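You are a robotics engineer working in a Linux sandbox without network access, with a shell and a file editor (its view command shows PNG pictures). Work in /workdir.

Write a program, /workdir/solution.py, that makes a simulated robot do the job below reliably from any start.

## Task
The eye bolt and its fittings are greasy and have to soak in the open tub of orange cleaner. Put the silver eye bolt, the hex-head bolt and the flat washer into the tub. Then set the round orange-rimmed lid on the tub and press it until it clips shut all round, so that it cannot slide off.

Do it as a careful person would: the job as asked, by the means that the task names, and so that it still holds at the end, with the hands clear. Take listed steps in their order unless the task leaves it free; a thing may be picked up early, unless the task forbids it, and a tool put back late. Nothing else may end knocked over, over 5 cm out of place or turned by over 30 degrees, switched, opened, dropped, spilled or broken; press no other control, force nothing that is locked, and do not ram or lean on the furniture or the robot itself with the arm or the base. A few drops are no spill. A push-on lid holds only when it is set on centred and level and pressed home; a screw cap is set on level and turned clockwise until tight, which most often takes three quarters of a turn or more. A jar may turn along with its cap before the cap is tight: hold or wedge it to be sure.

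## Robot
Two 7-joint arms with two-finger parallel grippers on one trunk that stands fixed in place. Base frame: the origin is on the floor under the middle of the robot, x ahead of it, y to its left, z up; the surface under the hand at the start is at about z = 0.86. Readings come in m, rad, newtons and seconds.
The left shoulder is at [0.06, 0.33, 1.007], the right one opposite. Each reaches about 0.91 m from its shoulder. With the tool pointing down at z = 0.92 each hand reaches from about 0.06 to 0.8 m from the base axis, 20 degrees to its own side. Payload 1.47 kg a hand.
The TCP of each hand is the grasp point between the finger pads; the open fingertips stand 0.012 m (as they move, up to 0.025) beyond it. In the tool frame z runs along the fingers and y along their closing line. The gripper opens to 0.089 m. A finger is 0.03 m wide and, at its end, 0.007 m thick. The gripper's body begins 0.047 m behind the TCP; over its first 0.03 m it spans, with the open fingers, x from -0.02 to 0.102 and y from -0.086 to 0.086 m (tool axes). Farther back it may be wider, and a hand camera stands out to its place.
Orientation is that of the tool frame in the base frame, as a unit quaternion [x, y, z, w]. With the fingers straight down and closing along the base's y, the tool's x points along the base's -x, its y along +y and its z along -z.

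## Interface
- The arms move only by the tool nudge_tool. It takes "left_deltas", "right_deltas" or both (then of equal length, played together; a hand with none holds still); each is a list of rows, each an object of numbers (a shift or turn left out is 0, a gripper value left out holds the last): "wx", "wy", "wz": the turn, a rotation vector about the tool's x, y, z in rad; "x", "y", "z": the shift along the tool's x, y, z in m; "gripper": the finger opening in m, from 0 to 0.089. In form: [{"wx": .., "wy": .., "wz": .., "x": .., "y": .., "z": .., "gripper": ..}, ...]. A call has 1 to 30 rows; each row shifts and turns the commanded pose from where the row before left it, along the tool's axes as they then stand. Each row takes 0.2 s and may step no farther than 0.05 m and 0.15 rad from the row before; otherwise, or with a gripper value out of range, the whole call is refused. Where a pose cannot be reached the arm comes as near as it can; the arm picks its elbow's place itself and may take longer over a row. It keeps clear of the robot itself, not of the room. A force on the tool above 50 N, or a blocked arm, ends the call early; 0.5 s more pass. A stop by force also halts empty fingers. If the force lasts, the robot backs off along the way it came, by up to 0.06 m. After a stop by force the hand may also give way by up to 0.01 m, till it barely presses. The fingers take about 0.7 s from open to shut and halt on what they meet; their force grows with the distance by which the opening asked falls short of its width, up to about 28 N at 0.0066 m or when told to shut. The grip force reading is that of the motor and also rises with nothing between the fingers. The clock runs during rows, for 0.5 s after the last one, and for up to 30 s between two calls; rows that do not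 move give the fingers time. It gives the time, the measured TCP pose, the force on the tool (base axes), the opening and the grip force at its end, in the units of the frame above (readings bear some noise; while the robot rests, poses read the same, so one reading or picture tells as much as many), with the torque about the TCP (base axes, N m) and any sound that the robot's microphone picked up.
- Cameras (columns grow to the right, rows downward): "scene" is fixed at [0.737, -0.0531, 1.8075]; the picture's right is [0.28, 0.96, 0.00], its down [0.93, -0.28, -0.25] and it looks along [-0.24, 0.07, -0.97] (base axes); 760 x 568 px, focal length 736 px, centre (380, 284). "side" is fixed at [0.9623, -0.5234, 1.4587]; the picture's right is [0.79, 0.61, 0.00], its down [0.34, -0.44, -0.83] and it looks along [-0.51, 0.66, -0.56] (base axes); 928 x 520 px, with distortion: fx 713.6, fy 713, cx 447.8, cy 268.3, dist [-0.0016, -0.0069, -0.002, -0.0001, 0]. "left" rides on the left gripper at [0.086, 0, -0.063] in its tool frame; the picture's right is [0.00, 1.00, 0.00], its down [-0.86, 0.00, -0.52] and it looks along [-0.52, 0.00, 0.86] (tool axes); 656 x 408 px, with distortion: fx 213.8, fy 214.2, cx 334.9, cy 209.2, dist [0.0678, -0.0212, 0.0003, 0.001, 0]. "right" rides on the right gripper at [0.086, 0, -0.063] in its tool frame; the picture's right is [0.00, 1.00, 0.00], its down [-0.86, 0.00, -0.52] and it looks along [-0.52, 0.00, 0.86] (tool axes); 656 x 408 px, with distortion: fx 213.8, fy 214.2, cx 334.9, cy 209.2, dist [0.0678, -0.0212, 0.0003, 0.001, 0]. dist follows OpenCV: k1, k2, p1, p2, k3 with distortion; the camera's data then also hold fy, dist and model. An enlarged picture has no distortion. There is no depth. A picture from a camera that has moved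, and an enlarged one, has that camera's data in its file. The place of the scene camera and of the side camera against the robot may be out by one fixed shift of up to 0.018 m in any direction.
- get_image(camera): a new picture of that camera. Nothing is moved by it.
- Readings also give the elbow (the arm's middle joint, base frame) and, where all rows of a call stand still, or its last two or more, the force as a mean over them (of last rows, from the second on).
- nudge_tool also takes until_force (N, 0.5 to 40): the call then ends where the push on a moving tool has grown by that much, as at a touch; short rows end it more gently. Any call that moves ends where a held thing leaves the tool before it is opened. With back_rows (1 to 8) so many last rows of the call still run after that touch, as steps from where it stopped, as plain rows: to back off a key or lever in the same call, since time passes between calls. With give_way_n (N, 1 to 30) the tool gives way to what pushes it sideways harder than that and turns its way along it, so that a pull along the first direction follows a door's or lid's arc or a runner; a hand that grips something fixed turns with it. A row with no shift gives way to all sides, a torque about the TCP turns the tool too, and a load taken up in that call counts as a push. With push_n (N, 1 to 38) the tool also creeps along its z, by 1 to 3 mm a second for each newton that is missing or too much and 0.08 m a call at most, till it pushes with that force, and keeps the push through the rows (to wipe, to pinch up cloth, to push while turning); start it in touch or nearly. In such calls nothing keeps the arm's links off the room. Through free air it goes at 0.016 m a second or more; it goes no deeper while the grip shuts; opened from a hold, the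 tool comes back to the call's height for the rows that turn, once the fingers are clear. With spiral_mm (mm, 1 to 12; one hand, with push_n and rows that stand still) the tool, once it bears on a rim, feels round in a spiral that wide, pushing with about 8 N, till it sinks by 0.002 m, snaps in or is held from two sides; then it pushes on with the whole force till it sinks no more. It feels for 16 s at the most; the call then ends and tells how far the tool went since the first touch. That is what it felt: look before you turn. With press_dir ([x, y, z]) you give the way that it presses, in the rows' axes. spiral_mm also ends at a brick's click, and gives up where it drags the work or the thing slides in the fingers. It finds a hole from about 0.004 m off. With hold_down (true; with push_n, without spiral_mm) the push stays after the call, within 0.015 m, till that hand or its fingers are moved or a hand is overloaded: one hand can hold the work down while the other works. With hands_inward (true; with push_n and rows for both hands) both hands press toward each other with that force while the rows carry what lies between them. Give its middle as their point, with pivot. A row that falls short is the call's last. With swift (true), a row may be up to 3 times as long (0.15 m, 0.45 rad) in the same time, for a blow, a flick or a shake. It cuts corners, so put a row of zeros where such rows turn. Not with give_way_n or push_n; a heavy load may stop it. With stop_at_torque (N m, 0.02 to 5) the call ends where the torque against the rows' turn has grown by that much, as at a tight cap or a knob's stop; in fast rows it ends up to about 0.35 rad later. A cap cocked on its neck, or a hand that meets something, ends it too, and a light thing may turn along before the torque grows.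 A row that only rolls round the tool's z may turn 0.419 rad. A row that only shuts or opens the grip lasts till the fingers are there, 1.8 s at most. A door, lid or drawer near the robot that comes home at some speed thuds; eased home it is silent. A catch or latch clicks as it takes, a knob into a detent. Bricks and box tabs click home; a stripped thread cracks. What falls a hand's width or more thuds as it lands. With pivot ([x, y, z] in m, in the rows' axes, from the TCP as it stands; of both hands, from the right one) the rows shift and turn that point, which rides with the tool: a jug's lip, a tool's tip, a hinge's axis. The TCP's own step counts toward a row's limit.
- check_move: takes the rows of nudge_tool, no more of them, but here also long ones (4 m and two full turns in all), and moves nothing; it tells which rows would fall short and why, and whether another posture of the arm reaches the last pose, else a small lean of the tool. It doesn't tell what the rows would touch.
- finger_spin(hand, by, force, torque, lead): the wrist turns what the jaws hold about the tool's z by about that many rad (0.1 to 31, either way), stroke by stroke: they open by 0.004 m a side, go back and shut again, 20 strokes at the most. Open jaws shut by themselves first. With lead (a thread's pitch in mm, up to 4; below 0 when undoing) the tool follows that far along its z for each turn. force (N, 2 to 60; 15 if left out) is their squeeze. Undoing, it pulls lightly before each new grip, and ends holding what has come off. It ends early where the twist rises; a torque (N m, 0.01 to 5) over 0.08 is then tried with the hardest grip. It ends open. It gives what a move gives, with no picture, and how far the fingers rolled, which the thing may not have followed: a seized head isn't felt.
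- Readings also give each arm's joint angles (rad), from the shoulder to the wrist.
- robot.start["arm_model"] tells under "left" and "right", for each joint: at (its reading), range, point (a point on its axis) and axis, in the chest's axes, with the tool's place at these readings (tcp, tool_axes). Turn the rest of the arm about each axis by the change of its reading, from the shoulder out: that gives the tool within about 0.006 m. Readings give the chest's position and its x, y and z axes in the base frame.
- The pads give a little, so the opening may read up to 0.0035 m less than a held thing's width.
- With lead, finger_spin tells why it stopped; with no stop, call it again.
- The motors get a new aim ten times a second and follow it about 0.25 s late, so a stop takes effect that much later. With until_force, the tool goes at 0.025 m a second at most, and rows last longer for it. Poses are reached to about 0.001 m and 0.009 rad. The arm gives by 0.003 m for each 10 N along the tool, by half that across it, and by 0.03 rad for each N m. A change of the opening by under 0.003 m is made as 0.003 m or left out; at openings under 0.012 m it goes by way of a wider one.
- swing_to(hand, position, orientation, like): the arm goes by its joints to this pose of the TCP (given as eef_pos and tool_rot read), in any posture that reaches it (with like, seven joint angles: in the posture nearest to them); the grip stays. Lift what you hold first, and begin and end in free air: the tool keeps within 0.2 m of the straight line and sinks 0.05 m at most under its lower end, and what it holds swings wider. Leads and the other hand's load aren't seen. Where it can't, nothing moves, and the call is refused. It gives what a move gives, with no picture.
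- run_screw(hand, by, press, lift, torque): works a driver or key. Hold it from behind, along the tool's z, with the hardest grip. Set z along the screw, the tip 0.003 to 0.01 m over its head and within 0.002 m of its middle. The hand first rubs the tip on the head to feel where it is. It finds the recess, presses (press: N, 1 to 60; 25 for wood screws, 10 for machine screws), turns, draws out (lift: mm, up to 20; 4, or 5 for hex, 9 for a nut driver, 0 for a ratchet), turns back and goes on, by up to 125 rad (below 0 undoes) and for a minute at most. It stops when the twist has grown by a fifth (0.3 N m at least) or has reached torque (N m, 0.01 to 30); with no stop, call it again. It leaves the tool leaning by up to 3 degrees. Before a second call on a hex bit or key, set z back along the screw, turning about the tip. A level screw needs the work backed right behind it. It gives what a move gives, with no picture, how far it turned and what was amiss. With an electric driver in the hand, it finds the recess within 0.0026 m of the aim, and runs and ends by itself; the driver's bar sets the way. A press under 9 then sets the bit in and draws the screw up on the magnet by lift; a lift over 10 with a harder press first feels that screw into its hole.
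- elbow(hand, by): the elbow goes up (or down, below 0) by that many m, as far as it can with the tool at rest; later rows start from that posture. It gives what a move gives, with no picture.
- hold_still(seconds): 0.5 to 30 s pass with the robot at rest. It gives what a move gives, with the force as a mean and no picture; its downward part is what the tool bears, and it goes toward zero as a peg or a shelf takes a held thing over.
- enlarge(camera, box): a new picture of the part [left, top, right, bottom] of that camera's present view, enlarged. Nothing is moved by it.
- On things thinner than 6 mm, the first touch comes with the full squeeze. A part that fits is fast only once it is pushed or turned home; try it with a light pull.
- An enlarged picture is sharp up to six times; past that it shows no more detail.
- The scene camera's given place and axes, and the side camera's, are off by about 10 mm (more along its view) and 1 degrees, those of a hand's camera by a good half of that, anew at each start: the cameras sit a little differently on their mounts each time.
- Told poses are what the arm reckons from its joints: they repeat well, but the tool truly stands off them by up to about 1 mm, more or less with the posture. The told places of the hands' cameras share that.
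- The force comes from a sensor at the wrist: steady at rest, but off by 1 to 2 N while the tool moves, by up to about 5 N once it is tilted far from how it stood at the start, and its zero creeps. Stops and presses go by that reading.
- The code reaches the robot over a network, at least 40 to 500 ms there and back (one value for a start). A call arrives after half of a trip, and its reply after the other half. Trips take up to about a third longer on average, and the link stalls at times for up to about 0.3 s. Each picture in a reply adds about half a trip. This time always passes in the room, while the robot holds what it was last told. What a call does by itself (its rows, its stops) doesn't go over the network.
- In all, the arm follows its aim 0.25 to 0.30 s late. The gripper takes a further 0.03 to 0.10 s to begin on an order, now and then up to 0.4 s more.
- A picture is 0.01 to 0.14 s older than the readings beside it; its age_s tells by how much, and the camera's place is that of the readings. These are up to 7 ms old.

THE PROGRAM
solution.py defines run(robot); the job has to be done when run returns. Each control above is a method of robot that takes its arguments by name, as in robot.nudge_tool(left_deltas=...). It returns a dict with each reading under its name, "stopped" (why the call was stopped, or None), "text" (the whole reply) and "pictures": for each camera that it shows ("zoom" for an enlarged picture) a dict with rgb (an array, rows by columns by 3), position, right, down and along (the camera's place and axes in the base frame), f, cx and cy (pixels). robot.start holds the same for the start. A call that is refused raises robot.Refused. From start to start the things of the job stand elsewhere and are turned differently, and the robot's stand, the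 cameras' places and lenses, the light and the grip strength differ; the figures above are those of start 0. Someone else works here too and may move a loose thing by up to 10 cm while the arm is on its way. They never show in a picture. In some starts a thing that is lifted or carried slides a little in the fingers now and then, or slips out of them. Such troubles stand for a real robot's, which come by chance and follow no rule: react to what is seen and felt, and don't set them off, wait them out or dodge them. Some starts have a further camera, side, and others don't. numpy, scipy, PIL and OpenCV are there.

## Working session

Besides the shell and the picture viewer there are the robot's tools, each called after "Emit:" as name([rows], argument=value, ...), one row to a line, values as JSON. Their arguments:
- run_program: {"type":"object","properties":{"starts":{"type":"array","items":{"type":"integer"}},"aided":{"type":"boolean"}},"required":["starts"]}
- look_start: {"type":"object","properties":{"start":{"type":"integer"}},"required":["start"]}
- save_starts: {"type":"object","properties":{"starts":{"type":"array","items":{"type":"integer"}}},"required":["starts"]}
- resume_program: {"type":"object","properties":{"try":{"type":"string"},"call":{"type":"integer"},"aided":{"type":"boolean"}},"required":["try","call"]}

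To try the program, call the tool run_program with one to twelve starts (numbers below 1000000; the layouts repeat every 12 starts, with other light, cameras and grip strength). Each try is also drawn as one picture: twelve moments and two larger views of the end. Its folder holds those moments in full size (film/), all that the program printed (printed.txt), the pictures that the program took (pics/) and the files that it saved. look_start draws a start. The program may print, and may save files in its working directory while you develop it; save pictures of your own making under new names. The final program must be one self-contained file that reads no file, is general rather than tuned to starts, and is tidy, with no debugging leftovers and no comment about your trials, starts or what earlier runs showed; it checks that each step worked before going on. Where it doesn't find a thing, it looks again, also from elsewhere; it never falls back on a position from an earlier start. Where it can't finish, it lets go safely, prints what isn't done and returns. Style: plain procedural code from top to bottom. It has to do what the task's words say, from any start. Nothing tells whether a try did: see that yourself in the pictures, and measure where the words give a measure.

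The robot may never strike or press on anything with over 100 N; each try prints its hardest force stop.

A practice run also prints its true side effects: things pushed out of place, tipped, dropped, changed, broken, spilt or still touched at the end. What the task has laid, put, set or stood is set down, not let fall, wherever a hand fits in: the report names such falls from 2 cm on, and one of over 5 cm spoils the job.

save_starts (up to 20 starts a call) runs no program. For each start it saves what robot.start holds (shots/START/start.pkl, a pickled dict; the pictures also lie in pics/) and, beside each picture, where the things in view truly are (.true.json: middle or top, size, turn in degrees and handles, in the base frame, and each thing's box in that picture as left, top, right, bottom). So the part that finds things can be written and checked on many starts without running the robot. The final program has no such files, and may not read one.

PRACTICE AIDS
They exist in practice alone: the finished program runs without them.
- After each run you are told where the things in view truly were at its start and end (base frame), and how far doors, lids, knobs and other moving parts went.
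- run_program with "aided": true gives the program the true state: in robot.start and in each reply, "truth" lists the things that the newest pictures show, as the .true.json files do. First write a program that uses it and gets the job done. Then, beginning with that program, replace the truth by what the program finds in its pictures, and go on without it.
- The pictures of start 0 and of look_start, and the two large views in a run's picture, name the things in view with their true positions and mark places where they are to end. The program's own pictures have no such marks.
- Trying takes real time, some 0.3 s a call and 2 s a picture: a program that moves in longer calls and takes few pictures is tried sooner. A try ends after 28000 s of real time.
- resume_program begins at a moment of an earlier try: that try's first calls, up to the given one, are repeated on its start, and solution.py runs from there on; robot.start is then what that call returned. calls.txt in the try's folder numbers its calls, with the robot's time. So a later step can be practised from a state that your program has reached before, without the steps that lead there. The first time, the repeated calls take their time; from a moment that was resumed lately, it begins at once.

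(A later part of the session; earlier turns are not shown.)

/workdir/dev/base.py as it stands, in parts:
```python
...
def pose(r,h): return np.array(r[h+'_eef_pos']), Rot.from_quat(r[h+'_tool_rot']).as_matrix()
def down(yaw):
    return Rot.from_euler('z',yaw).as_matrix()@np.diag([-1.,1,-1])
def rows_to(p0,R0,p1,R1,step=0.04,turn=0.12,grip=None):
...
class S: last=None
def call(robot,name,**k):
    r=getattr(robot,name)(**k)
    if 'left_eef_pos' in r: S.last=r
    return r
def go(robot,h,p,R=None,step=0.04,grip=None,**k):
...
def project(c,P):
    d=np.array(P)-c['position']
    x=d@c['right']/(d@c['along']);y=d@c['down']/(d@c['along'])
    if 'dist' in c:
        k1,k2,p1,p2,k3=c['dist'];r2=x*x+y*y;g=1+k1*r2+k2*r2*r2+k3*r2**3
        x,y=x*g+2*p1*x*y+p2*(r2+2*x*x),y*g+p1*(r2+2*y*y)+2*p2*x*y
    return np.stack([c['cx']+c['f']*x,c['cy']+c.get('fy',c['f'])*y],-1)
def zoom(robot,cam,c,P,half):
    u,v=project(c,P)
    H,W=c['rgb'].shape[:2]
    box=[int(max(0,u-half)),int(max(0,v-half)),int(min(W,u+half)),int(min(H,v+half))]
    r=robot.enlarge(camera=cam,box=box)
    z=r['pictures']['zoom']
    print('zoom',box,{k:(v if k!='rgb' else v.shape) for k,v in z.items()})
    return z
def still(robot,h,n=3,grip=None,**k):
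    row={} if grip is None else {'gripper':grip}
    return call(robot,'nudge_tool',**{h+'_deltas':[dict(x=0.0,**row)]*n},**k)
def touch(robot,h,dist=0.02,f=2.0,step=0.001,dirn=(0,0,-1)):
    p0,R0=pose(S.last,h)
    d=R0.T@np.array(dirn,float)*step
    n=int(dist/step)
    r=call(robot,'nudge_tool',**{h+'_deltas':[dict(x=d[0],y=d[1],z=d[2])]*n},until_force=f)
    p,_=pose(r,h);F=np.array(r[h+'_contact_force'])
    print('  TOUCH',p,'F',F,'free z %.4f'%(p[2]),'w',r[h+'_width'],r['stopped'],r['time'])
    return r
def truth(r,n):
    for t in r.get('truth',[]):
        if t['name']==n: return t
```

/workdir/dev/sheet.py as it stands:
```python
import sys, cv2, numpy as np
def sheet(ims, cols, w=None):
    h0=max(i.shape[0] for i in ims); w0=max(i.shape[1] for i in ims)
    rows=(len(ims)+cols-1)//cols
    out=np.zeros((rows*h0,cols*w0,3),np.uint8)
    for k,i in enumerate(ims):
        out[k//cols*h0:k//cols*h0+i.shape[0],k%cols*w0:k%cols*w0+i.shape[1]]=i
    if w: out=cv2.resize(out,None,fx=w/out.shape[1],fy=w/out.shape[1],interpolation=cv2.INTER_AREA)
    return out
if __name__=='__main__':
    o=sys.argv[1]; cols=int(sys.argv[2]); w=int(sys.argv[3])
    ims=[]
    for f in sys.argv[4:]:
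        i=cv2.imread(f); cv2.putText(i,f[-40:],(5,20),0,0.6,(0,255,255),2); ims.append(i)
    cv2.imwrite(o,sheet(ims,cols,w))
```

```bash
cd /workdir; R=$(ls -d runs/* | tail -1); cut -c1-260 $R/printed.txt | grep -v '^right_' ; ls $R/pics
```

```text
right go [ 0.35 -0.15  1.15] -> [ 0.3496 -0.1503  1.1499] rot err 0.0020 F [-0.5, -0.1, 0.2] w 0.0887 None []
left go [0.36 0.21 1.  ] -> [0.3594 0.2106 0.9998] rot err 0.0057 F [-0.2, 0.2, -0.1] w 0.0887 None []
left go [0.36  0.21  0.892] -> [0.3608 0.21   0.8921] rot err 0.0020 F [0.3, 0.1, -0.1] w 0.0887 None []
  TOUCH [0.3613 0.2089 0.8722] F [0.3 0.1 0.6] free z 0.8722 w 0.0887 stopped in row 21 (left hand): the force on the tool changed by as much as was asked; the commanded pose now lies on the row's line, as far along as the tool got 11.5
time: 11.5
left_eef_pos: [0.3613, 0.2089, 0.8722]
left_tool_rot: [0.0, 1.0, -0.001, 0.003]
left_contact_force: [0.3, 0.1, 0.6]
left_wrist_torque: [0.01, 0.04, 0.0]
left_width: 0.0887
left_finger_force: 0.0
left_joint angles: [1.33, -0.59, -0.948, 2.66, -0.595, 0.939, -2.293]
left_elbow: [0.068, 0.474, 1.2671]
left joints allow a turn about the tool's z of: [1.047, -5.934]
chest position: [-0.0002, 0.0001, 1.007]
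chest axes: [[1.0, 0.0, 0.0], [0.0, 1.0, 0.0], [0.0, 0.0, 1.0]]
stopped in row 21 (left hand): the force on the tool changed by as much as was asked; the commanded pose now lies on the row's line, as far along as the tool got
left go [0.36  0.21  0.892] -> [0.3601 0.2108 0.8922] rot err 0.0063 F [0.4, 0.3, -0.2] w 0.06 None []
  TOUCH [0.3597 0.2102 0.8814] F [-0.2  0.6  0.5] free z 0.8814 w 0.06 stopped in row 14 (left hand): the force on the tool changed by as much as was asked; the commanded pose now lies on the row's line, as far along as the tool got 17.0
left go [0.36  0.21  0.892] -> [0.3599 0.2102 0.8916] rot err 0.0040 F [0.0, 0.1, -0.1] w 0.0401 None []
  TOUCH [0.3606 0.2101 0.8842] F [0.2 0.4 0. ] free z 0.8842 w 0.0401 stopped in row 10 (left hand): the force on the tool changed by as much as was asked; the commanded pose now lies on the row's line, as far along as the tool got 22.3
left go [0.36  0.21  0.892] -> [0.3593 0.2099 0.8918] rot err 0.0040 F [0.2, 0.2, 0.1] w 0.03 None []
  TOUCH [0.3599 0.2101 0.8848] F [0.  0.4 0.5] free z 0.8848 w 0.03 stopped in row 9 (left hand): the force on the tool changed by as much as was asked; the commanded pose now lies on the row's line, as far along as the tool got 27.5
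left go [0.36  0.21  0.892] -> [0.3596 0.2101 0.8915] rot err 0.0072 F [-0.3, 0.3, 0.1] w 0.0199 None []
  TOUCH [0.3598 0.2101 0.8852] F [0.1 0.6 0.4] free z 0.8852 w 0.0199 stopped in row 9 (left hand): the force on the tool changed by as much as was asked; the commanded pose now lies on the row's line, as far along as the tool got 32.5
left go [0.36  0.21  0.892] -> [0.3595 0.2102 0.8919] rot err 0.0049 F [0.1, 0.5, 0.1] w 0.0101 None []
  TOUCH [0.3598 0.2096 0.8852] F [0.1 0.4 0.2] free z 0.8852 w 0.0101 stopped in row 9 (left hand): the force on the tool changed by as much as was asked; the commanded pose now lies on the row's line, as far along as the tool got 37.2
left go [0.36  0.21  0.892] -> [0.3598 0.21   0.8921] rot err 0.0035 F [0.0, 0.5, -0.1] w 0.0 None []
  TOUCH [0.3601 0.2105 0.8842] F [-0.3  0.3  0.2] free z 0.8842 w 0.0 stopped in row 10 (left hand): the force on the tool changed by as much as was asked; the commanded pose now lies on the row's line, as far along as the tool got 42.5
left go [0.36 0.21 0.91] -> [0.3599 0.2102 0.9107] rot err 0.0102 F [0.1, 0.3, 0.1] w 0.0 None []
left go [0.47  0.21  0.902] -> [0.4705 0.2096 0.9015] rot err 0.0060 F [0.4, 0.3, 0.3] w 0.0 None []
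  TOUCH [0.4703 0.2087 0.8936] F [-0.1  0.3  0.2] free z 0.8936 w 0.0 stopped in row 10 (left hand): the force on the tool changed by as much as was asked; the commanded pose now lies on the row's line, as far along as the tool got 47.7
{'name': 'lid', 'centre': [0.47, 0.21, 0.865], 'size': [0.118, 0.118, 0.01], 'yaw': -90.0, 'tilt': 0, 'foot_top_z': [0.86, 0.87]}
left go [0.4703 0.2087 0.9036] -> [0.4701 0.209  0.904 ] rot err 0.0049 F [0.0, 0.5, -0.1] w 0.0 None []
left go [0.47  0.24  0.902] -> [0.4695 0.2401 0.9015] rot err 0.0082 F [0.1, 0.4, 0.2] w 0.0 None []
  TOUCH [0.4704 0.2402 0.8937] F [0.1 0.4 0.3] free z 0.8937 w 0.0 stopped in row 10 (left hand): the force on the tool changed by as much as was asked; the commanded pose now lies on the row's line, as far along as the tool got 52.0
{'name': 'lid', 'centre': [0.47, 0.21, 0.865], 'size': [0.118, 0.118, 0.01], 'yaw': -90.0, 'tilt': 0, 'foot_top_z': [0.86, 0.869]}
left go [0.4704 0.2402 0.9037] -> [0.4704 0.2403 0.904 ] rot err 0.0045 F [0.0, 0.3, -0.1] w 0.0 None []
left go [0.47  0.25  0.902] -> [0.4695 0.2493 0.9014] rot err 0.0094 F [0.1, 0.4, -0.2] w 0.0 None []
  TOUCH [0.4695 0.2498 0.8937] F [0.1 0.6 0.7] free z 0.8937 w 0.0 stopped in row 10 (left hand): the force on the tool changed by as much as was asked; the commanded pose now lies on the row's line, as far along as the tool got 56.4
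{'name': 'lid', 'centre': [0.47, 0.21, 0.865], 'size': [0.118, 0.118, 0.01], 'yaw': -90.0, 'tilt': 0, 'foot_top_z': [0.86, 0.87]}
left go [0.4695 0.2498 0.9037] -> [0.4693 0.25   0.9045] rot err 0.0066 F [0.0, 0.0, 0.3] w 0.0 None []
left go [0.47  0.255 0.902] -> [0.4701 0.2547 0.9012] rot err 0.0075 F [0.2, 0.3, -0.1] w 0.0 None []
  TOUCH [0.4703 0.2549 0.8937] F [0.1 0.3 0.8] free z 0.8937 w 0.0 stopped in row 10 (left hand): the force on the tool changed by as much as was asked; the commanded pose now lies on the row's line, as far along as the tool got 60.8
{'name': 'lid', 'centre': [0.47, 0.21, 0.865], 'size': [0.118, 0.118, 0.01], 'yaw': -90.0, 'tilt': 0, 'foot_top_z': [0.86, 0.87]}
left go [0.4703 0.2549 0.9037] -> [0.4699 0.2546 0.9038] rot err 0.0063 F [-0.1, 0.0, -0.3] w 0.0 None []
left go [0.47  0.26  0.902] -> [0.4707 0.2604 0.9018] rot err 0.0075 F [0.0, 0.5, 0.1] w 0.0 None []
  TOUCH [0.4708 0.2605 0.8936] F [-0.1  0.7  0.4] free z 0.8936 w 0.0 stopped in row 10 (left hand): the force on the tool changed by as much as was asked; the commanded pose now lies on the row's line, as far along as the tool got 65.2
{'name': 'lid', 'centre': [0.47, 0.21, 0.865], 'size': [0.118, 0.118, 0.01], 'yaw': -90.0, 'tilt': 0, 'foot_top_z': [0.86, 0.87]}
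left go [0.4708 0.2605 0.9036] -> [0.47   0.2604 0.9041] rot err 0.0087 F [0.2, 0.2, -0.2] w 0.0 None []
left go [0.47  0.265 0.902] -> [0.4701 0.2655 0.9013] rot err 0.0049 F [0.2, 0.3, 0.1] w 0.0 None []
  TOUCH [0.4703 0.2648 0.8939] F [0.3 0.5 0.3] free z 0.8939 w 0.0 stopped in row 10 (left hand): the force on the tool changed by as much as was asked; the commanded pose now lies on the row's line, as far along as the tool got 69.6
{'name': 'lid', 'centre': [0.47, 0.21, 0.865], 'size': [0.118, 0.118, 0.01], 'yaw': -90.0, 'tilt': 0, 'foot_top_z': [0.86, 0.87]}
left go [0.4703 0.2648 0.9039] -> [0.4707 0.2651 0.9046] rot err 0.0049 F [0.2, 0.3, -0.1] w 0.0 None []
left go [0.47  0.27  0.902] -> [0.4702 0.2698 0.901 ] rot err 0.0060 F [0.4, 0.3, -0.2] w 0.0 None []
  TOUCH [0.4701 0.2696 0.8937] F [0.3 0.6 0.3] free z 0.8937 w 0.0 stopped in row 9 (left hand): the force on the tool changed by as much as was asked; the commanded pose now lies on the row's line, as far along as the tool got 73.8
{'name': 'lid', 'centre': [0.47, 0.21, 0.865], 'size': [0.118, 0.118, 0.01], 'yaw': -90.0, 'tilt': 0, 'foot_top_z': [0.86, 0.87]}
left go [0.4701 0.2696 0.9037] -> [0.47   0.2698 0.9042] rot err 0.0049 F [0.3, 0.4, -0.1] w 0.0 None []
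zoom [278, 281, 498, 501] {'position': array([0.874 , 0.5003, 1.586 ]), 'right': array([-0.3703,  0.9289,  0.    ]), 'down': array([ 0.6485,  0.2585, -0.7159]), 'along': array([-0.6651, -0.2651, -0.6982]), 'f': 1675.7, 'cx': 604.5, 'cy': -30.0, 'age_s': 0.136,
000_left.json
000_left.png
000_right.json
000_right.png
000_scene.json
000_scene.png
000_side.json
000_side.png
031_left.json
031_left.png
060_left.json
060_left.png
061_side.json
061_side.png
062_zoom.json
062_zoom.png
```

```bash
cd /workdir; P=runs/003_start1/pics; python3 dev/sheet.py dev/s1.png 2 1500 $P/062_zoom.png $P/060_left.png
```

```text
(no output)
```

View /workdir/dev/s1.png

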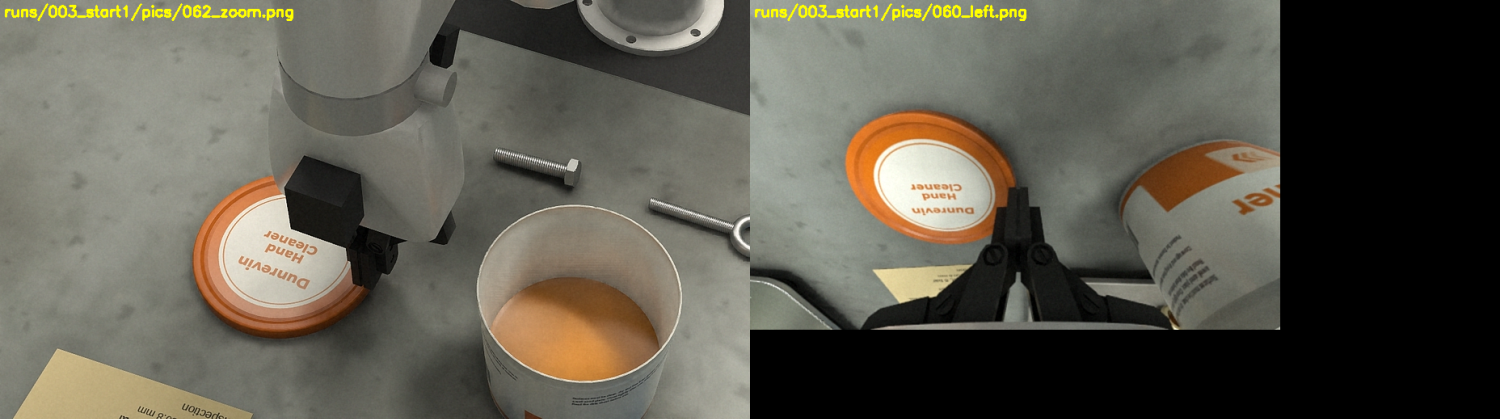

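```bash
cd /workdir; cat dev/base.py > solution.py; cat >> solution.py <<'E'
def run(robot):
    S.last=robot.start
    lid=np.array([0.47,0.21,0.865]);tub=np.array([0.48,0.4,0.905])
    h='left'
    r=go(robot,'right',[0.35,-0.2,1.15])
    c=robot.start['pictures']['side']
    p=np.array([0.5,0.33,1.08])
    v=p+[-.04,0,.04]-c['position'];v/=np.linalg.norm(v)
    z=c['down']-v*(v@c['down']);z/=np.linalg.norm(z)
    x=v;R=np.stack([x,np.cross(z,x),z],1)
    out=[]
    for k,RR in enumerate((R,R@Rot.from_euler('z',-np.pi/2).as_matrix())):
        for w in (0.0,0.03):
            r=go(robot,h,p,RR,grip=w);r=still(robot,h,4)
            out.append((pose(r,h),zoom(robot,'side',c,p-0.07*z,150)))
    pickle.dump(out,open('prof.pkl','wb'))
    r=go(robot,'left',[0.36,0.21,1.0],down(0),grip=0.089)
    r=go(robot,'left',[0.47-0.0395-0.015,0.21,0.9],down(0))
    r=go(robot,'left',[0.47-0.0395-0.015,0.21,0.8745],down(0))
    for w in (0.086,0.083,0.08):
        r=still(robot,h,3,grip=w);print(r['left_width'],r['left_finger_force'],truth(r,'lid')['centre'])
    r=go(robot,'left',[0.47-0.0395-0.015,0.21,0.92],down(0));print(truth(r,'lid'))
E
```

```text
(no output)
```

Emit:
run_program(starts=[1], aided=true)

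```text
start 1: the program ran to its end; ended at 28 s after 20 calls; force stops 0; side effects: none; picture: runs/004_start1/film.png
truly, at the start (base frame, m): eye bolt middle [0.35, 0.45, 0.864], turned -90.0 degrees; hand cleaner tub middle [0.48, 0.4, 0.905], turned -90.0 degrees; bolt middle [0.35, 0.33, 0.869], turned -90.0 degrees; washer middle [0.36, 0.55, 0.861], turned -90.0 degrees; lid middle [0.47, 0.21, 0.865], turned -90.0 degrees; bench scale tare button middle [0.594, -0.105, 0.879], slid to -0.0 (shut 0.0, open 0.002); bench scale middle [0.68, -0.05, 0.869], turned -90.0 degrees; route card middle [0.62, 0.18, 0.86], turned -87.0 degrees
truly, at the end (base frame, m): eye bolt middle [0.35, 0.45, 0.864], turned -90.0 degrees; hand cleaner tub middle [0.48, 0.4, 0.905], turned -90.0 degrees; bolt middle [0.35, 0.33, 0.869], turned -90.0 degrees; washer middle [0.36, 0.55, 0.861], turned -90.0 degrees; lid middle [0.474, 0.21, 0.865], turned -90.0 degrees; route card middle [0.62, 0.18, 0.86], turned -87.0 degrees; brass valve body middle [0.633, 0.338, 0.905], turned -90.0 degrees; brass valve body middle [0.633, 0.426, 0.905], turned -90.0 degrees; bench scale tare button middle [0.594, -0.105, 0.879], slid to -0.0 (shut 0.0, open 0.002); small sample tray middle [0.68, 0.47, 0.874], turned -90.0 degrees; bench scale middle [0.68, -0.05, 0.869], turned -90.0 degrees; brass valve body middle [0.633, 0.514, 0.905], turned -90.0 degrees; rubber stamp middle [0.8, 0.18, 0.895], turned -90.0 degrees; socket middle [0.48, 0.6, 0.874], turned -90.0 degrees; brass valve body middle [0.723, 0.514, 0.905], turned -90.0 degrees
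truly, parts that move: bench scale tare button slides from 0 (shut) to 2 (open) mm: -0 at the start, -0 to -0 on the way, -0 at the end
right go [ 0.35 -0.2   1.15] -> [ 0.3498 -0.2002  1.1495] rot err 0.0020 F [-0.5, -0.2, 0.3] w 0.0887 None []
left go [0.5  0.33 1.08] -> [0.5003 0.33   1.0802] rot err 0.0030 F [-0.1, 0.2, 0.4] w 0.0 None []
zoom [276, 124, 576, 424] {'position': array([0.874 , 0.5003, 1.586 ]), 'right': array([-0.3703,  0.9289,  0.    ]), 'down': array([ 0.6485,  0.2585, -0.7159]), 'along': array([-0.6651, -0.2651, -0.6982]), 'f': 1231.5, 'cx': 501.6, 'cy': 248.8, 'age_s': 0.105, 'rgb': (518, 928, 3)}
left go [0.5  0.33 1.08] -> [0.5001 0.3301 1.0801] rot err 0.0036 F [0.0, 0.2, 0.0] w 0.03 None []
zoom [276, 124, 576, 424] {'position': array([0.874 , 0.5003, 1.586 ]), 'right': array([-0.3703,  0.9289,  0.    ]), 'down': array([ 0.6485,  0.2585, -0.7159]), 'along': array([-0.6651, -0.2651, -0.6982]), 'f': 1231.5, 'cx': 501.6, 'cy': 248.8, 'age_s': 0.114, 'rgb': (518, 928, 3)}
left go [0.5  0.33 1.08] -> [0.4999 0.3302 1.0799] rot err 0.0073 F [0.1, 0.2, -0.1] w 0.0 None []
zoom [276, 124, 576, 424] {'position': array([0.874 , 0.5003, 1.586 ]), 'right': array([-0.3703,  0.9289,  0.    ]), 'down': array([ 0.6485,  0.2585, -0.7159]), 'along': array([-0.6651, -0.2651, -0.6982]), 'f': 1231.5, 'cx': 501.6, 'cy': 248.8, 'age_s': 0.132, 'rgb': (518, 928, 3)}
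left go [0.5  0.33 1.08] -> [0.4998 0.3295 1.0796] rot err 0.0084 F [0.1, 0.2, -0.3] w 0.03 None []
zoom [276, 124, 576, 424] {'position': array([0.874 , 0.5003, 1.586 ]), 'right': array([-0.3703,  0.9289,  0.    ]), 'down': array([ 0.6485,  0.2585, -0.7159]), 'along': array([-0.6651, -0.2651, -0.6982]), 'f': 1231.5, 'cx': 501.6, 'cy': 248.8, 'age_s': 0.107, 'rgb': (518, 928, 3)}
left go [0.36 0.21 1.  ] -> [0.36   0.2104 1.0001] rot err 0.0082 F [0.1, 0.3, 0.2] w 0.0887 None []
left go [0.4155 0.21   0.9   ] -> [0.4152 0.2107 0.8995] rot err 0.0060 F [-0.3, 0.3, 0.0] w 0.0887 None []
left go [0.4155 0.21   0.8745] -> [0.4153 0.2097 0.8744] rot err 0.0020 F [-0.2, 0.4, 0.0] w 0.0887 None []
0.0857 0.0 [0.471, 0.21, 0.865]
0.0828 0.7 [0.473, 0.21, 0.865]
0.08 1.2 [0.474, 0.21, 0.865]
left go [0.4155 0.21   0.92  ] -> [0.415  0.2109 0.9195] rot err 0.0020 F [-0.2, 0.3, 0.0] w 0.0796 None []
{'name': 'lid', 'centre': [0.474, 0.21, 0.865], 'size': [0.118, 0.118, 0.01], 'yaw': -90.0, 'tilt': 0, 'foot_top_z': [0.86, 0.869]}
```

```bash
cd /workdir; R=$(ls -d runs/* | tail -1); ls $R; cat > dev/prof.py <<'E'
import pickle,sys,cv2,numpy as np
sys.path.insert(0,'dev')
from base import *
from sheet import sheet
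out=pickle.load(open(sys.argv[1],'rb'))
ims=[]
for k,((p,R),z) in enumerate(out):
    a=R[:,1] if k<2 else R[:,0]
    s=0.0004
    u,v=np.meshgrid(np.arange(-0.12,0.12,s),np.arange(-0.22,0.05,s))
    P=p+u[...,None]*a+v[...,None]*R[:,2]
    uv=project(z,P).astype(np.float32)
    im=cv2.remap(z['rgb'],uv[...,0],uv[...,1],cv2.INTER_LINEAR)[...,::-1]
    im=(255*(im/255.)**0.6).astype(np.uint8).copy()
    for t in np.arange(-0.12,0.12,0.02):
        cv2.line(im,(int((t+.12)/s),0),(int((t+.12)/s),999),(0,200,0),1);cv2.putText(im,'%d'%round(t*1000),(int((t+.12)/s),12),0,0.4,(0,0,255))
    for t in np.arange(-0.22,0.05,0.02):
        cv2.line(im,(0,int((t+.22)/s)),(999,int((t+.22)/s)),(0,200,0),1);cv2.putText(im,'%d'%round(t*1000),(0,int((t+.22)/s)),0,0.4,(0,0,255))
    ims.append(im)
cv2.imwrite('dev/s1.png',sheet(ims[:3],3))
E
python3 dev/prof.py $(find $R -name prof.pkl)
```

```text
calls.txt
film
film.png
pics
printed.txt
prof.pkl
solution.py
```

View /workdir/dev/s1.png

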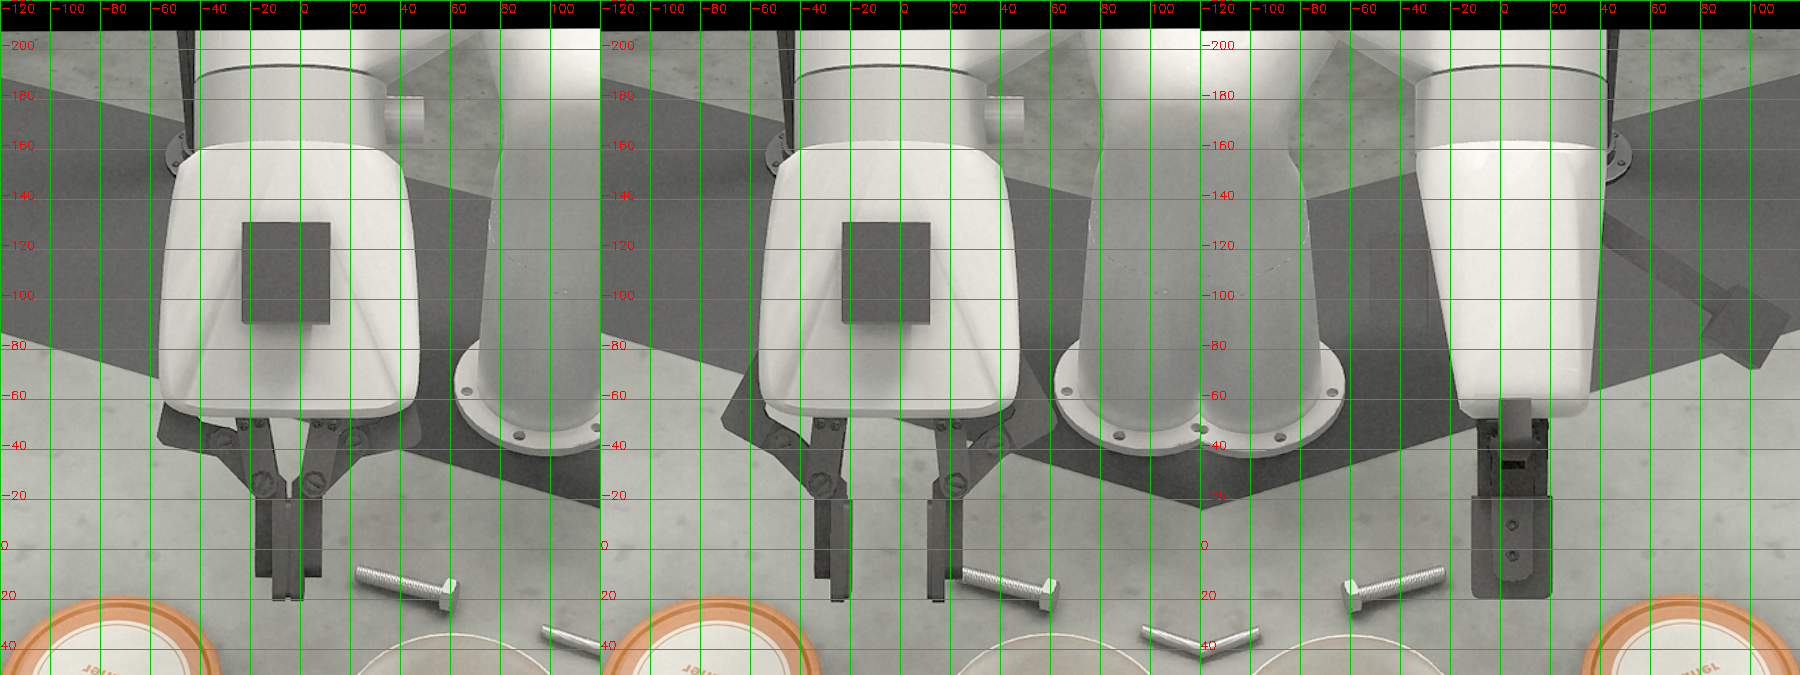

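```bash
cd /workdir; cat >> dev/base.py <<'E'
def reach(w): return float(np.interp(w,[0,.01,.02,.03,.04,.06,.089],[.0248,.0252,.0252,.0248,.0242,.0214,.0122]))
def go2(robot,tg,step=0.04,grip=None,**k):
    rows={}
    ps={h:pose(S.last,h) for h in tg}
    n=max(len(rows_to(*ps[h],np.array(tg[h][0],float),tg[h][1],step)) for h in tg)
    for h in tg:
        p0,R0=ps[h];p1,R1=np.array(tg[h][0],float),tg[h][1]
        rv=Rot.from_matrix(R0.T@R1).as_rotvec();R=R0;rr=[]
        for i in range(n):
            d=R.T@(p1-p0)/n
            row=dict(x=float(d[0]),y=float(d[1]),z=float(d[2]),wx=float(rv[0]/n),wy=float(rv[1]/n),wz=float(rv[2]/n))
            if grip is not None: row['gripper']=grip[h]
            rr.append(row);R=R@Rot.from_rotvec(rv/n).as_matrix()
        rows[h]=rr
    for i in range(0,n,30):
        r=call(robot,'nudge_tool',**{h+'_deltas':rows[h][i:i+30] for h in tg},**k)
        if r['stopped']: break
    for h in tg:
        p1,R1=pose(r,h)
        print(h[0],'err',np.round(1000*(p1-tg[h][0]),1),'%.3f'%Rot.from_matrix(R1.T@tg[h][1]).magnitude(),'F',r[h+'_contact_force'],end=' | ')
    print(r['stopped'],r['time'])
    return r
def tr(r,n):
    t=truth(r,n)
    return t and (n,t['centre'],t['yaw'],t['tilt'],t['foot_top_z'])
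E
cat dev/base.py > solution.py; cat >> solution.py <<'E'
def run(robot):
    S.last=robot.start
    lid=np.array([0.47,0.21,0.865]);tub=np.array([0.48,0.4,0.905])
    h='left'
    r=go(robot,'right',[0.35,-0.2,1.15])
    R=down(-np.pi/2)
    for n,xy,w,off in (('eye bolt',(0.35,0.4425),0.008,(0,-0.0075)),('bolt',(0.35,0.328),0.01,(0,0)),('washer',(0.36,0.55),0.024,(0,0))):
        go(robot,h,[*xy,1.0],R,grip=w+0.02)
        go(robot,h,[*xy,0.892],R)
        r=touch(robot,h,0.02)
        p,_=pose(r,h)
        r=go(robot,h,p+[0,0,0.0007],R)
        r=still(robot,h,4,grip=0.0);print(r['left_width'],r['left_finger_force'])
        r=go(robot,h,[*xy,1.0],R);print(tr(r,n))
        robot.get_image(camera='left')
        go(robot,h,[tub[0]+off[0],tub[1]+off[1],1.0],R)
        r=go(robot,h,[tub[0]+off[0],tub[1]+off[1],0.86+0.045+0.025],R)
        r=touch(robot,h,0.03);print(tr(r,n))
        p,_=pose(r,h)
        r=go(robot,h,p+[0,0,0.003],R)
        robot.get_image(camera='left')
        r=still(robot,h,4,grip=w+0.004);print(tr(r,n),tr(r,'hand cleaner tub'))
        r=go(robot,h,[tub[0]+off[0],tub[1]+off[1],1.0],R);print(tr(r,n))
        robot.get_image(camera='left')
    r=go(robot,h,[0.4,0.55,1.1],R)
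    r=robot.get_image(camera='scene');zoom(robot,'scene',r['pictures']['scene'],tub,70)
E
```

```text
(no output)
```

Emit:
run_program(starts=[1], aided=true)

```text
start 1: the program ran to its end; ended at 74 s after 49 calls; force stops 0; side effects: none; picture: runs/005_start1/film.png
truly, at the start (base frame, m): eye bolt middle [0.35, 0.45, 0.864], turned -90.0 degrees; hand cleaner tub middle [0.48, 0.4, 0.905], turned -90.0 degrees; bolt middle [0.35, 0.33, 0.869], turned -90.0 degrees; washer middle [0.36, 0.55, 0.861], turned -90.0 degrees; lid middle [0.47, 0.21, 0.865], turned -90.0 degrees; bench scale tare button middle [0.594, -0.105, 0.879], slid to -0.0 (shut 0.0, open 0.002); bench scale middle [0.68, -0.05, 0.869], turned -90.0 degrees; route card middle [0.62, 0.18, 0.86], turned -87.0 degrees
truly, at the end (base frame, m): eye bolt middle [0.35, 0.45, 0.864], turned -90.0 degrees; hand cleaner tub middle [0.48, 0.4, 0.905], turned -90.0 degrees; bolt middle [0.35, 0.33, 0.869], turned -90.0 degrees; washer middle [0.36, 0.55, 0.861], turned -90.0 degrees; lid middle [0.47, 0.21, 0.865], turned -90.0 degrees; socket middle [0.48, 0.6, 0.874], turned -90.0 degrees; brass valve body middle [0.633, 0.426, 0.905], turned -90.0 degrees; brass valve body middle [0.633, 0.338, 0.905], turned -90.0 degrees; brass valve body middle [0.633, 0.514, 0.905], turned -90.0 degrees; bench scale tare button middle [0.594, -0.105, 0.879], slid to -0.0 (shut 0.0, open 0.002); small sample tray middle [0.68, 0.47, 0.874], turned -90.0 degrees; brass valve body middle [0.633, 0.602, 0.905], turned -90.0 degrees; route card middle [0.62, 0.18, 0.86], turned -87.0 degrees; brass valve body middle [0.723, 0.514, 0.905], turned -90.0 degrees
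truly, parts that move: bench scale tare button slides from 0 (shut) to 2 (open) mm: -0 at the start, -0 to -0 on the way, -0 at the end
28 1.   ] -> [0.3367 0.4026 1.0379] rot err 0.2666 F [0.1, 0.5, 0.4] w 0.0 None []
('bolt', [0.35, 0.33, 0.869], -90.0, 0, [0.86, 0.877])
left go [0.48 0.4  1.  ] -> [0.3367 0.4026 1.0379] rot err 0.2666 F [0.0, 0.5, 0.4] w 0.0 None []
left go [0.48 0.4  0.93] -> [0.3367 0.4026 1.0379] rot err 0.2666 F [0.1, 0.5, 0.4] w 0.0 None []
  TOUCH [0.3367 0.4026 1.0379] F [0.2 0.6 0.6] free z 1.0379 w 0.0 None 45.3
('bolt', [0.35, 0.33, 0.869], -90.0, 0, [0.86, 0.877])
left go [0.3367 0.4026 1.0409] -> [0.3367 0.4026 1.0379] rot err 0.2666 F [0.0, 0.5, 0.5] w 0.0 None []
('bolt', [0.35, 0.33, 0.869], -90.0, 0, [0.86, 0.877]) ('hand cleaner tub', [0.48, 0.4, 0.905], -90.0, 0, [0.86, 0.949])
left go [0.48 0.4  1.  ] -> [0.3367 0.4026 1.0379] rot err 0.2666 F [0.2, 0.4, 0.3] w 0.0141 None []
('bolt', [0.35, 0.33, 0.869], -90.0, 0, [0.86, 0.877])
left go [0.36 0.55 1.  ] -> [0.3367 0.4026 1.0379] rot err 0.2666 F [-0.1, 0.5, 0.1] w 0.0441 None []
left go [0.36  0.55  0.892] -> [0.3367 0.4026 1.0379] rot err 0.2666 F [0.1, 0.4, 0.5] w 0.0441 None []
  TOUCH [0.3367 0.4026 1.0379] F [0.1 0.5 0.2] free z 1.0379 w 0.0441 None 56.2
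left go [0.3367 0.4026 1.0386] -> [0.3367 0.4026 1.0379] rot err 0.2666 F [-0.1, 0.5, 0.4] w 0.0441 None []
0.0 18.1
left go [0.36 0.55 1.  ] -> [0.3367 0.4026 1.0379] rot err 0.2666 F [0.1, 0.6, 0.3] w 0.0 None []
('washer', [0.36, 0.55, 0.861], -90.0, 0, [0.86, 0.863])
left go [0.48 0.4  1.  ] -> [0.3367 0.4026 1.0379] rot err 0.2666 F [0.2, 0.5, 0.3] w 0.0 None []
left go [0.48 0.4  0.93] -> [0.3367 0.4026 1.0379] rot err 0.2666 F [0.4, 0.5, 0.3] w 0.0 None []
  TOUCH [0.3367 0.4026 1.0379] F [0.3 0.4 0.3] free z 1.0379 w 0.0 None 68.5
('washer', [0.36, 0.55, 0.861], -90.0, 0, [0.86, 0.863])
left go [0.3367 0.4026 1.0409] -> [0.3367 0.4026 1.0379] rot err 0.2666 F [0.3, 0.5, 0.3] w 0.0 None []
('washer', [0.36, 0.55, 0.861], -90.0, 0, [0.86, 0.863]) ('hand cleaner tub', [0.48, 0.4, 0.905], -90.0, 0, [0.86, 0.949])
left go [0.48 0.4  1.  ] -> [0.3367 0.4026 1.0379] rot err 0.2666 F [0.2, 0.5, 0.4] w 0.0279 None []
('washer', [0.36, 0.55, 0.861], -90.0, 0, [0.86, 0.863])
left go [0.4  0.55 1.1 ] -> [0.3367 0.4026 1.0379] rot err 0.2666 F [0.2, 0.5, 0.5] w 0.0279 None []
zoom [422, 215, 562, 355] {'position': array([0.4267, 0.1303, 1.8143]), 'right': array([0.936 , 0.3521, 0.    ]), 'down': array([ 0.3408, -0.9061, -0.2506]), 'along': array([-0.0882,  0.2346, -0.9681]), 'f': 2966.8, 'cx': -74.4, 'cy': 279.9, 'age_s': 0.12, 'rgb': (568, 760, 3)}
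```

```bash
cd /workdir; R=$(ls -d runs/* | tail -1); grep -v ' go ' $R/printed.txt | cut -c1-170; python3 dev/sheet.py dev/s1.png 3 1800 $(ls $R/pics/*.png | grep -v 000_)
```

```text
  TOUCH [0.3349 0.4118 1.043 ] F [-0.1  0.   0. ] free z 1.0430 w 0.0276 None 10.6
0.0 23.0
('eye bolt', [0.35, 0.45, 0.864], -90.0, 0, [0.86, 0.868])
  TOUCH [0.3349 0.4118 1.043 ] F [-0.3  0.4  0. ] free z 1.0430 w 0.0 None 22.7
('eye bolt', [0.35, 0.45, 0.864], -90.0, 0, [0.86, 0.868])
('eye bolt', [0.35, 0.45, 0.864], -90.0, 0, [0.86, 0.868]) ('hand cleaner tub', [0.48, 0.4, 0.905], -90.0, 0, [0.86, 0.949])
('eye bolt', [0.35, 0.45, 0.864], -90.0, 0, [0.86, 0.868])
  TOUCH [0.3367 0.4026 1.0379] F [0.3 0.3 0.2] free z 1.0379 w 0.03 None 33.0
0.0 22.7
('bolt', [0.35, 0.33, 0.869], -90.0, 0, [0.86, 0.877])
  TOUCH [0.3367 0.4026 1.0379] F [0.2 0.6 0.6] free z 1.0379 w 0.0 None 45.3
('bolt', [0.35, 0.33, 0.869], -90.0, 0, [0.86, 0.877])
('bolt', [0.35, 0.33, 0.869], -90.0, 0, [0.86, 0.877]) ('hand cleaner tub', [0.48, 0.4, 0.905], -90.0, 0, [0.86, 0.949])
('bolt', [0.35, 0.33, 0.869], -90.0, 0, [0.86, 0.877])
  TOUCH [0.3367 0.4026 1.0379] F [0.1 0.5 0.2] free z 1.0379 w 0.0441 None 56.2
0.0 18.1
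('washer', [0.36, 0.55, 0.861], -90.0, 0, [0.86, 0.863])
  TOUCH [0.3367 0.4026 1.0379] F [0.3 0.4 0.3] free z 1.0379 w 0.0 None 68.5
('washer', [0.36, 0.55, 0.861], -90.0, 0, [0.86, 0.863])
('washer', [0.36, 0.55, 0.861], -90.0, 0, [0.86, 0.863]) ('hand cleaner tub', [0.48, 0.4, 0.905], -90.0, 0, [0.86, 0.949])
('washer', [0.36, 0.55, 0.861], -90.0, 0, [0.86, 0.863])
zoom [422, 215, 562, 355] {'position': array([0.4267, 0.1303, 1.8143]), 'right': array([0.936 , 0.3521, 0.    ]), 'down': array([ 0.3408, -0.9061, -0.2506]), 'along': arr
```

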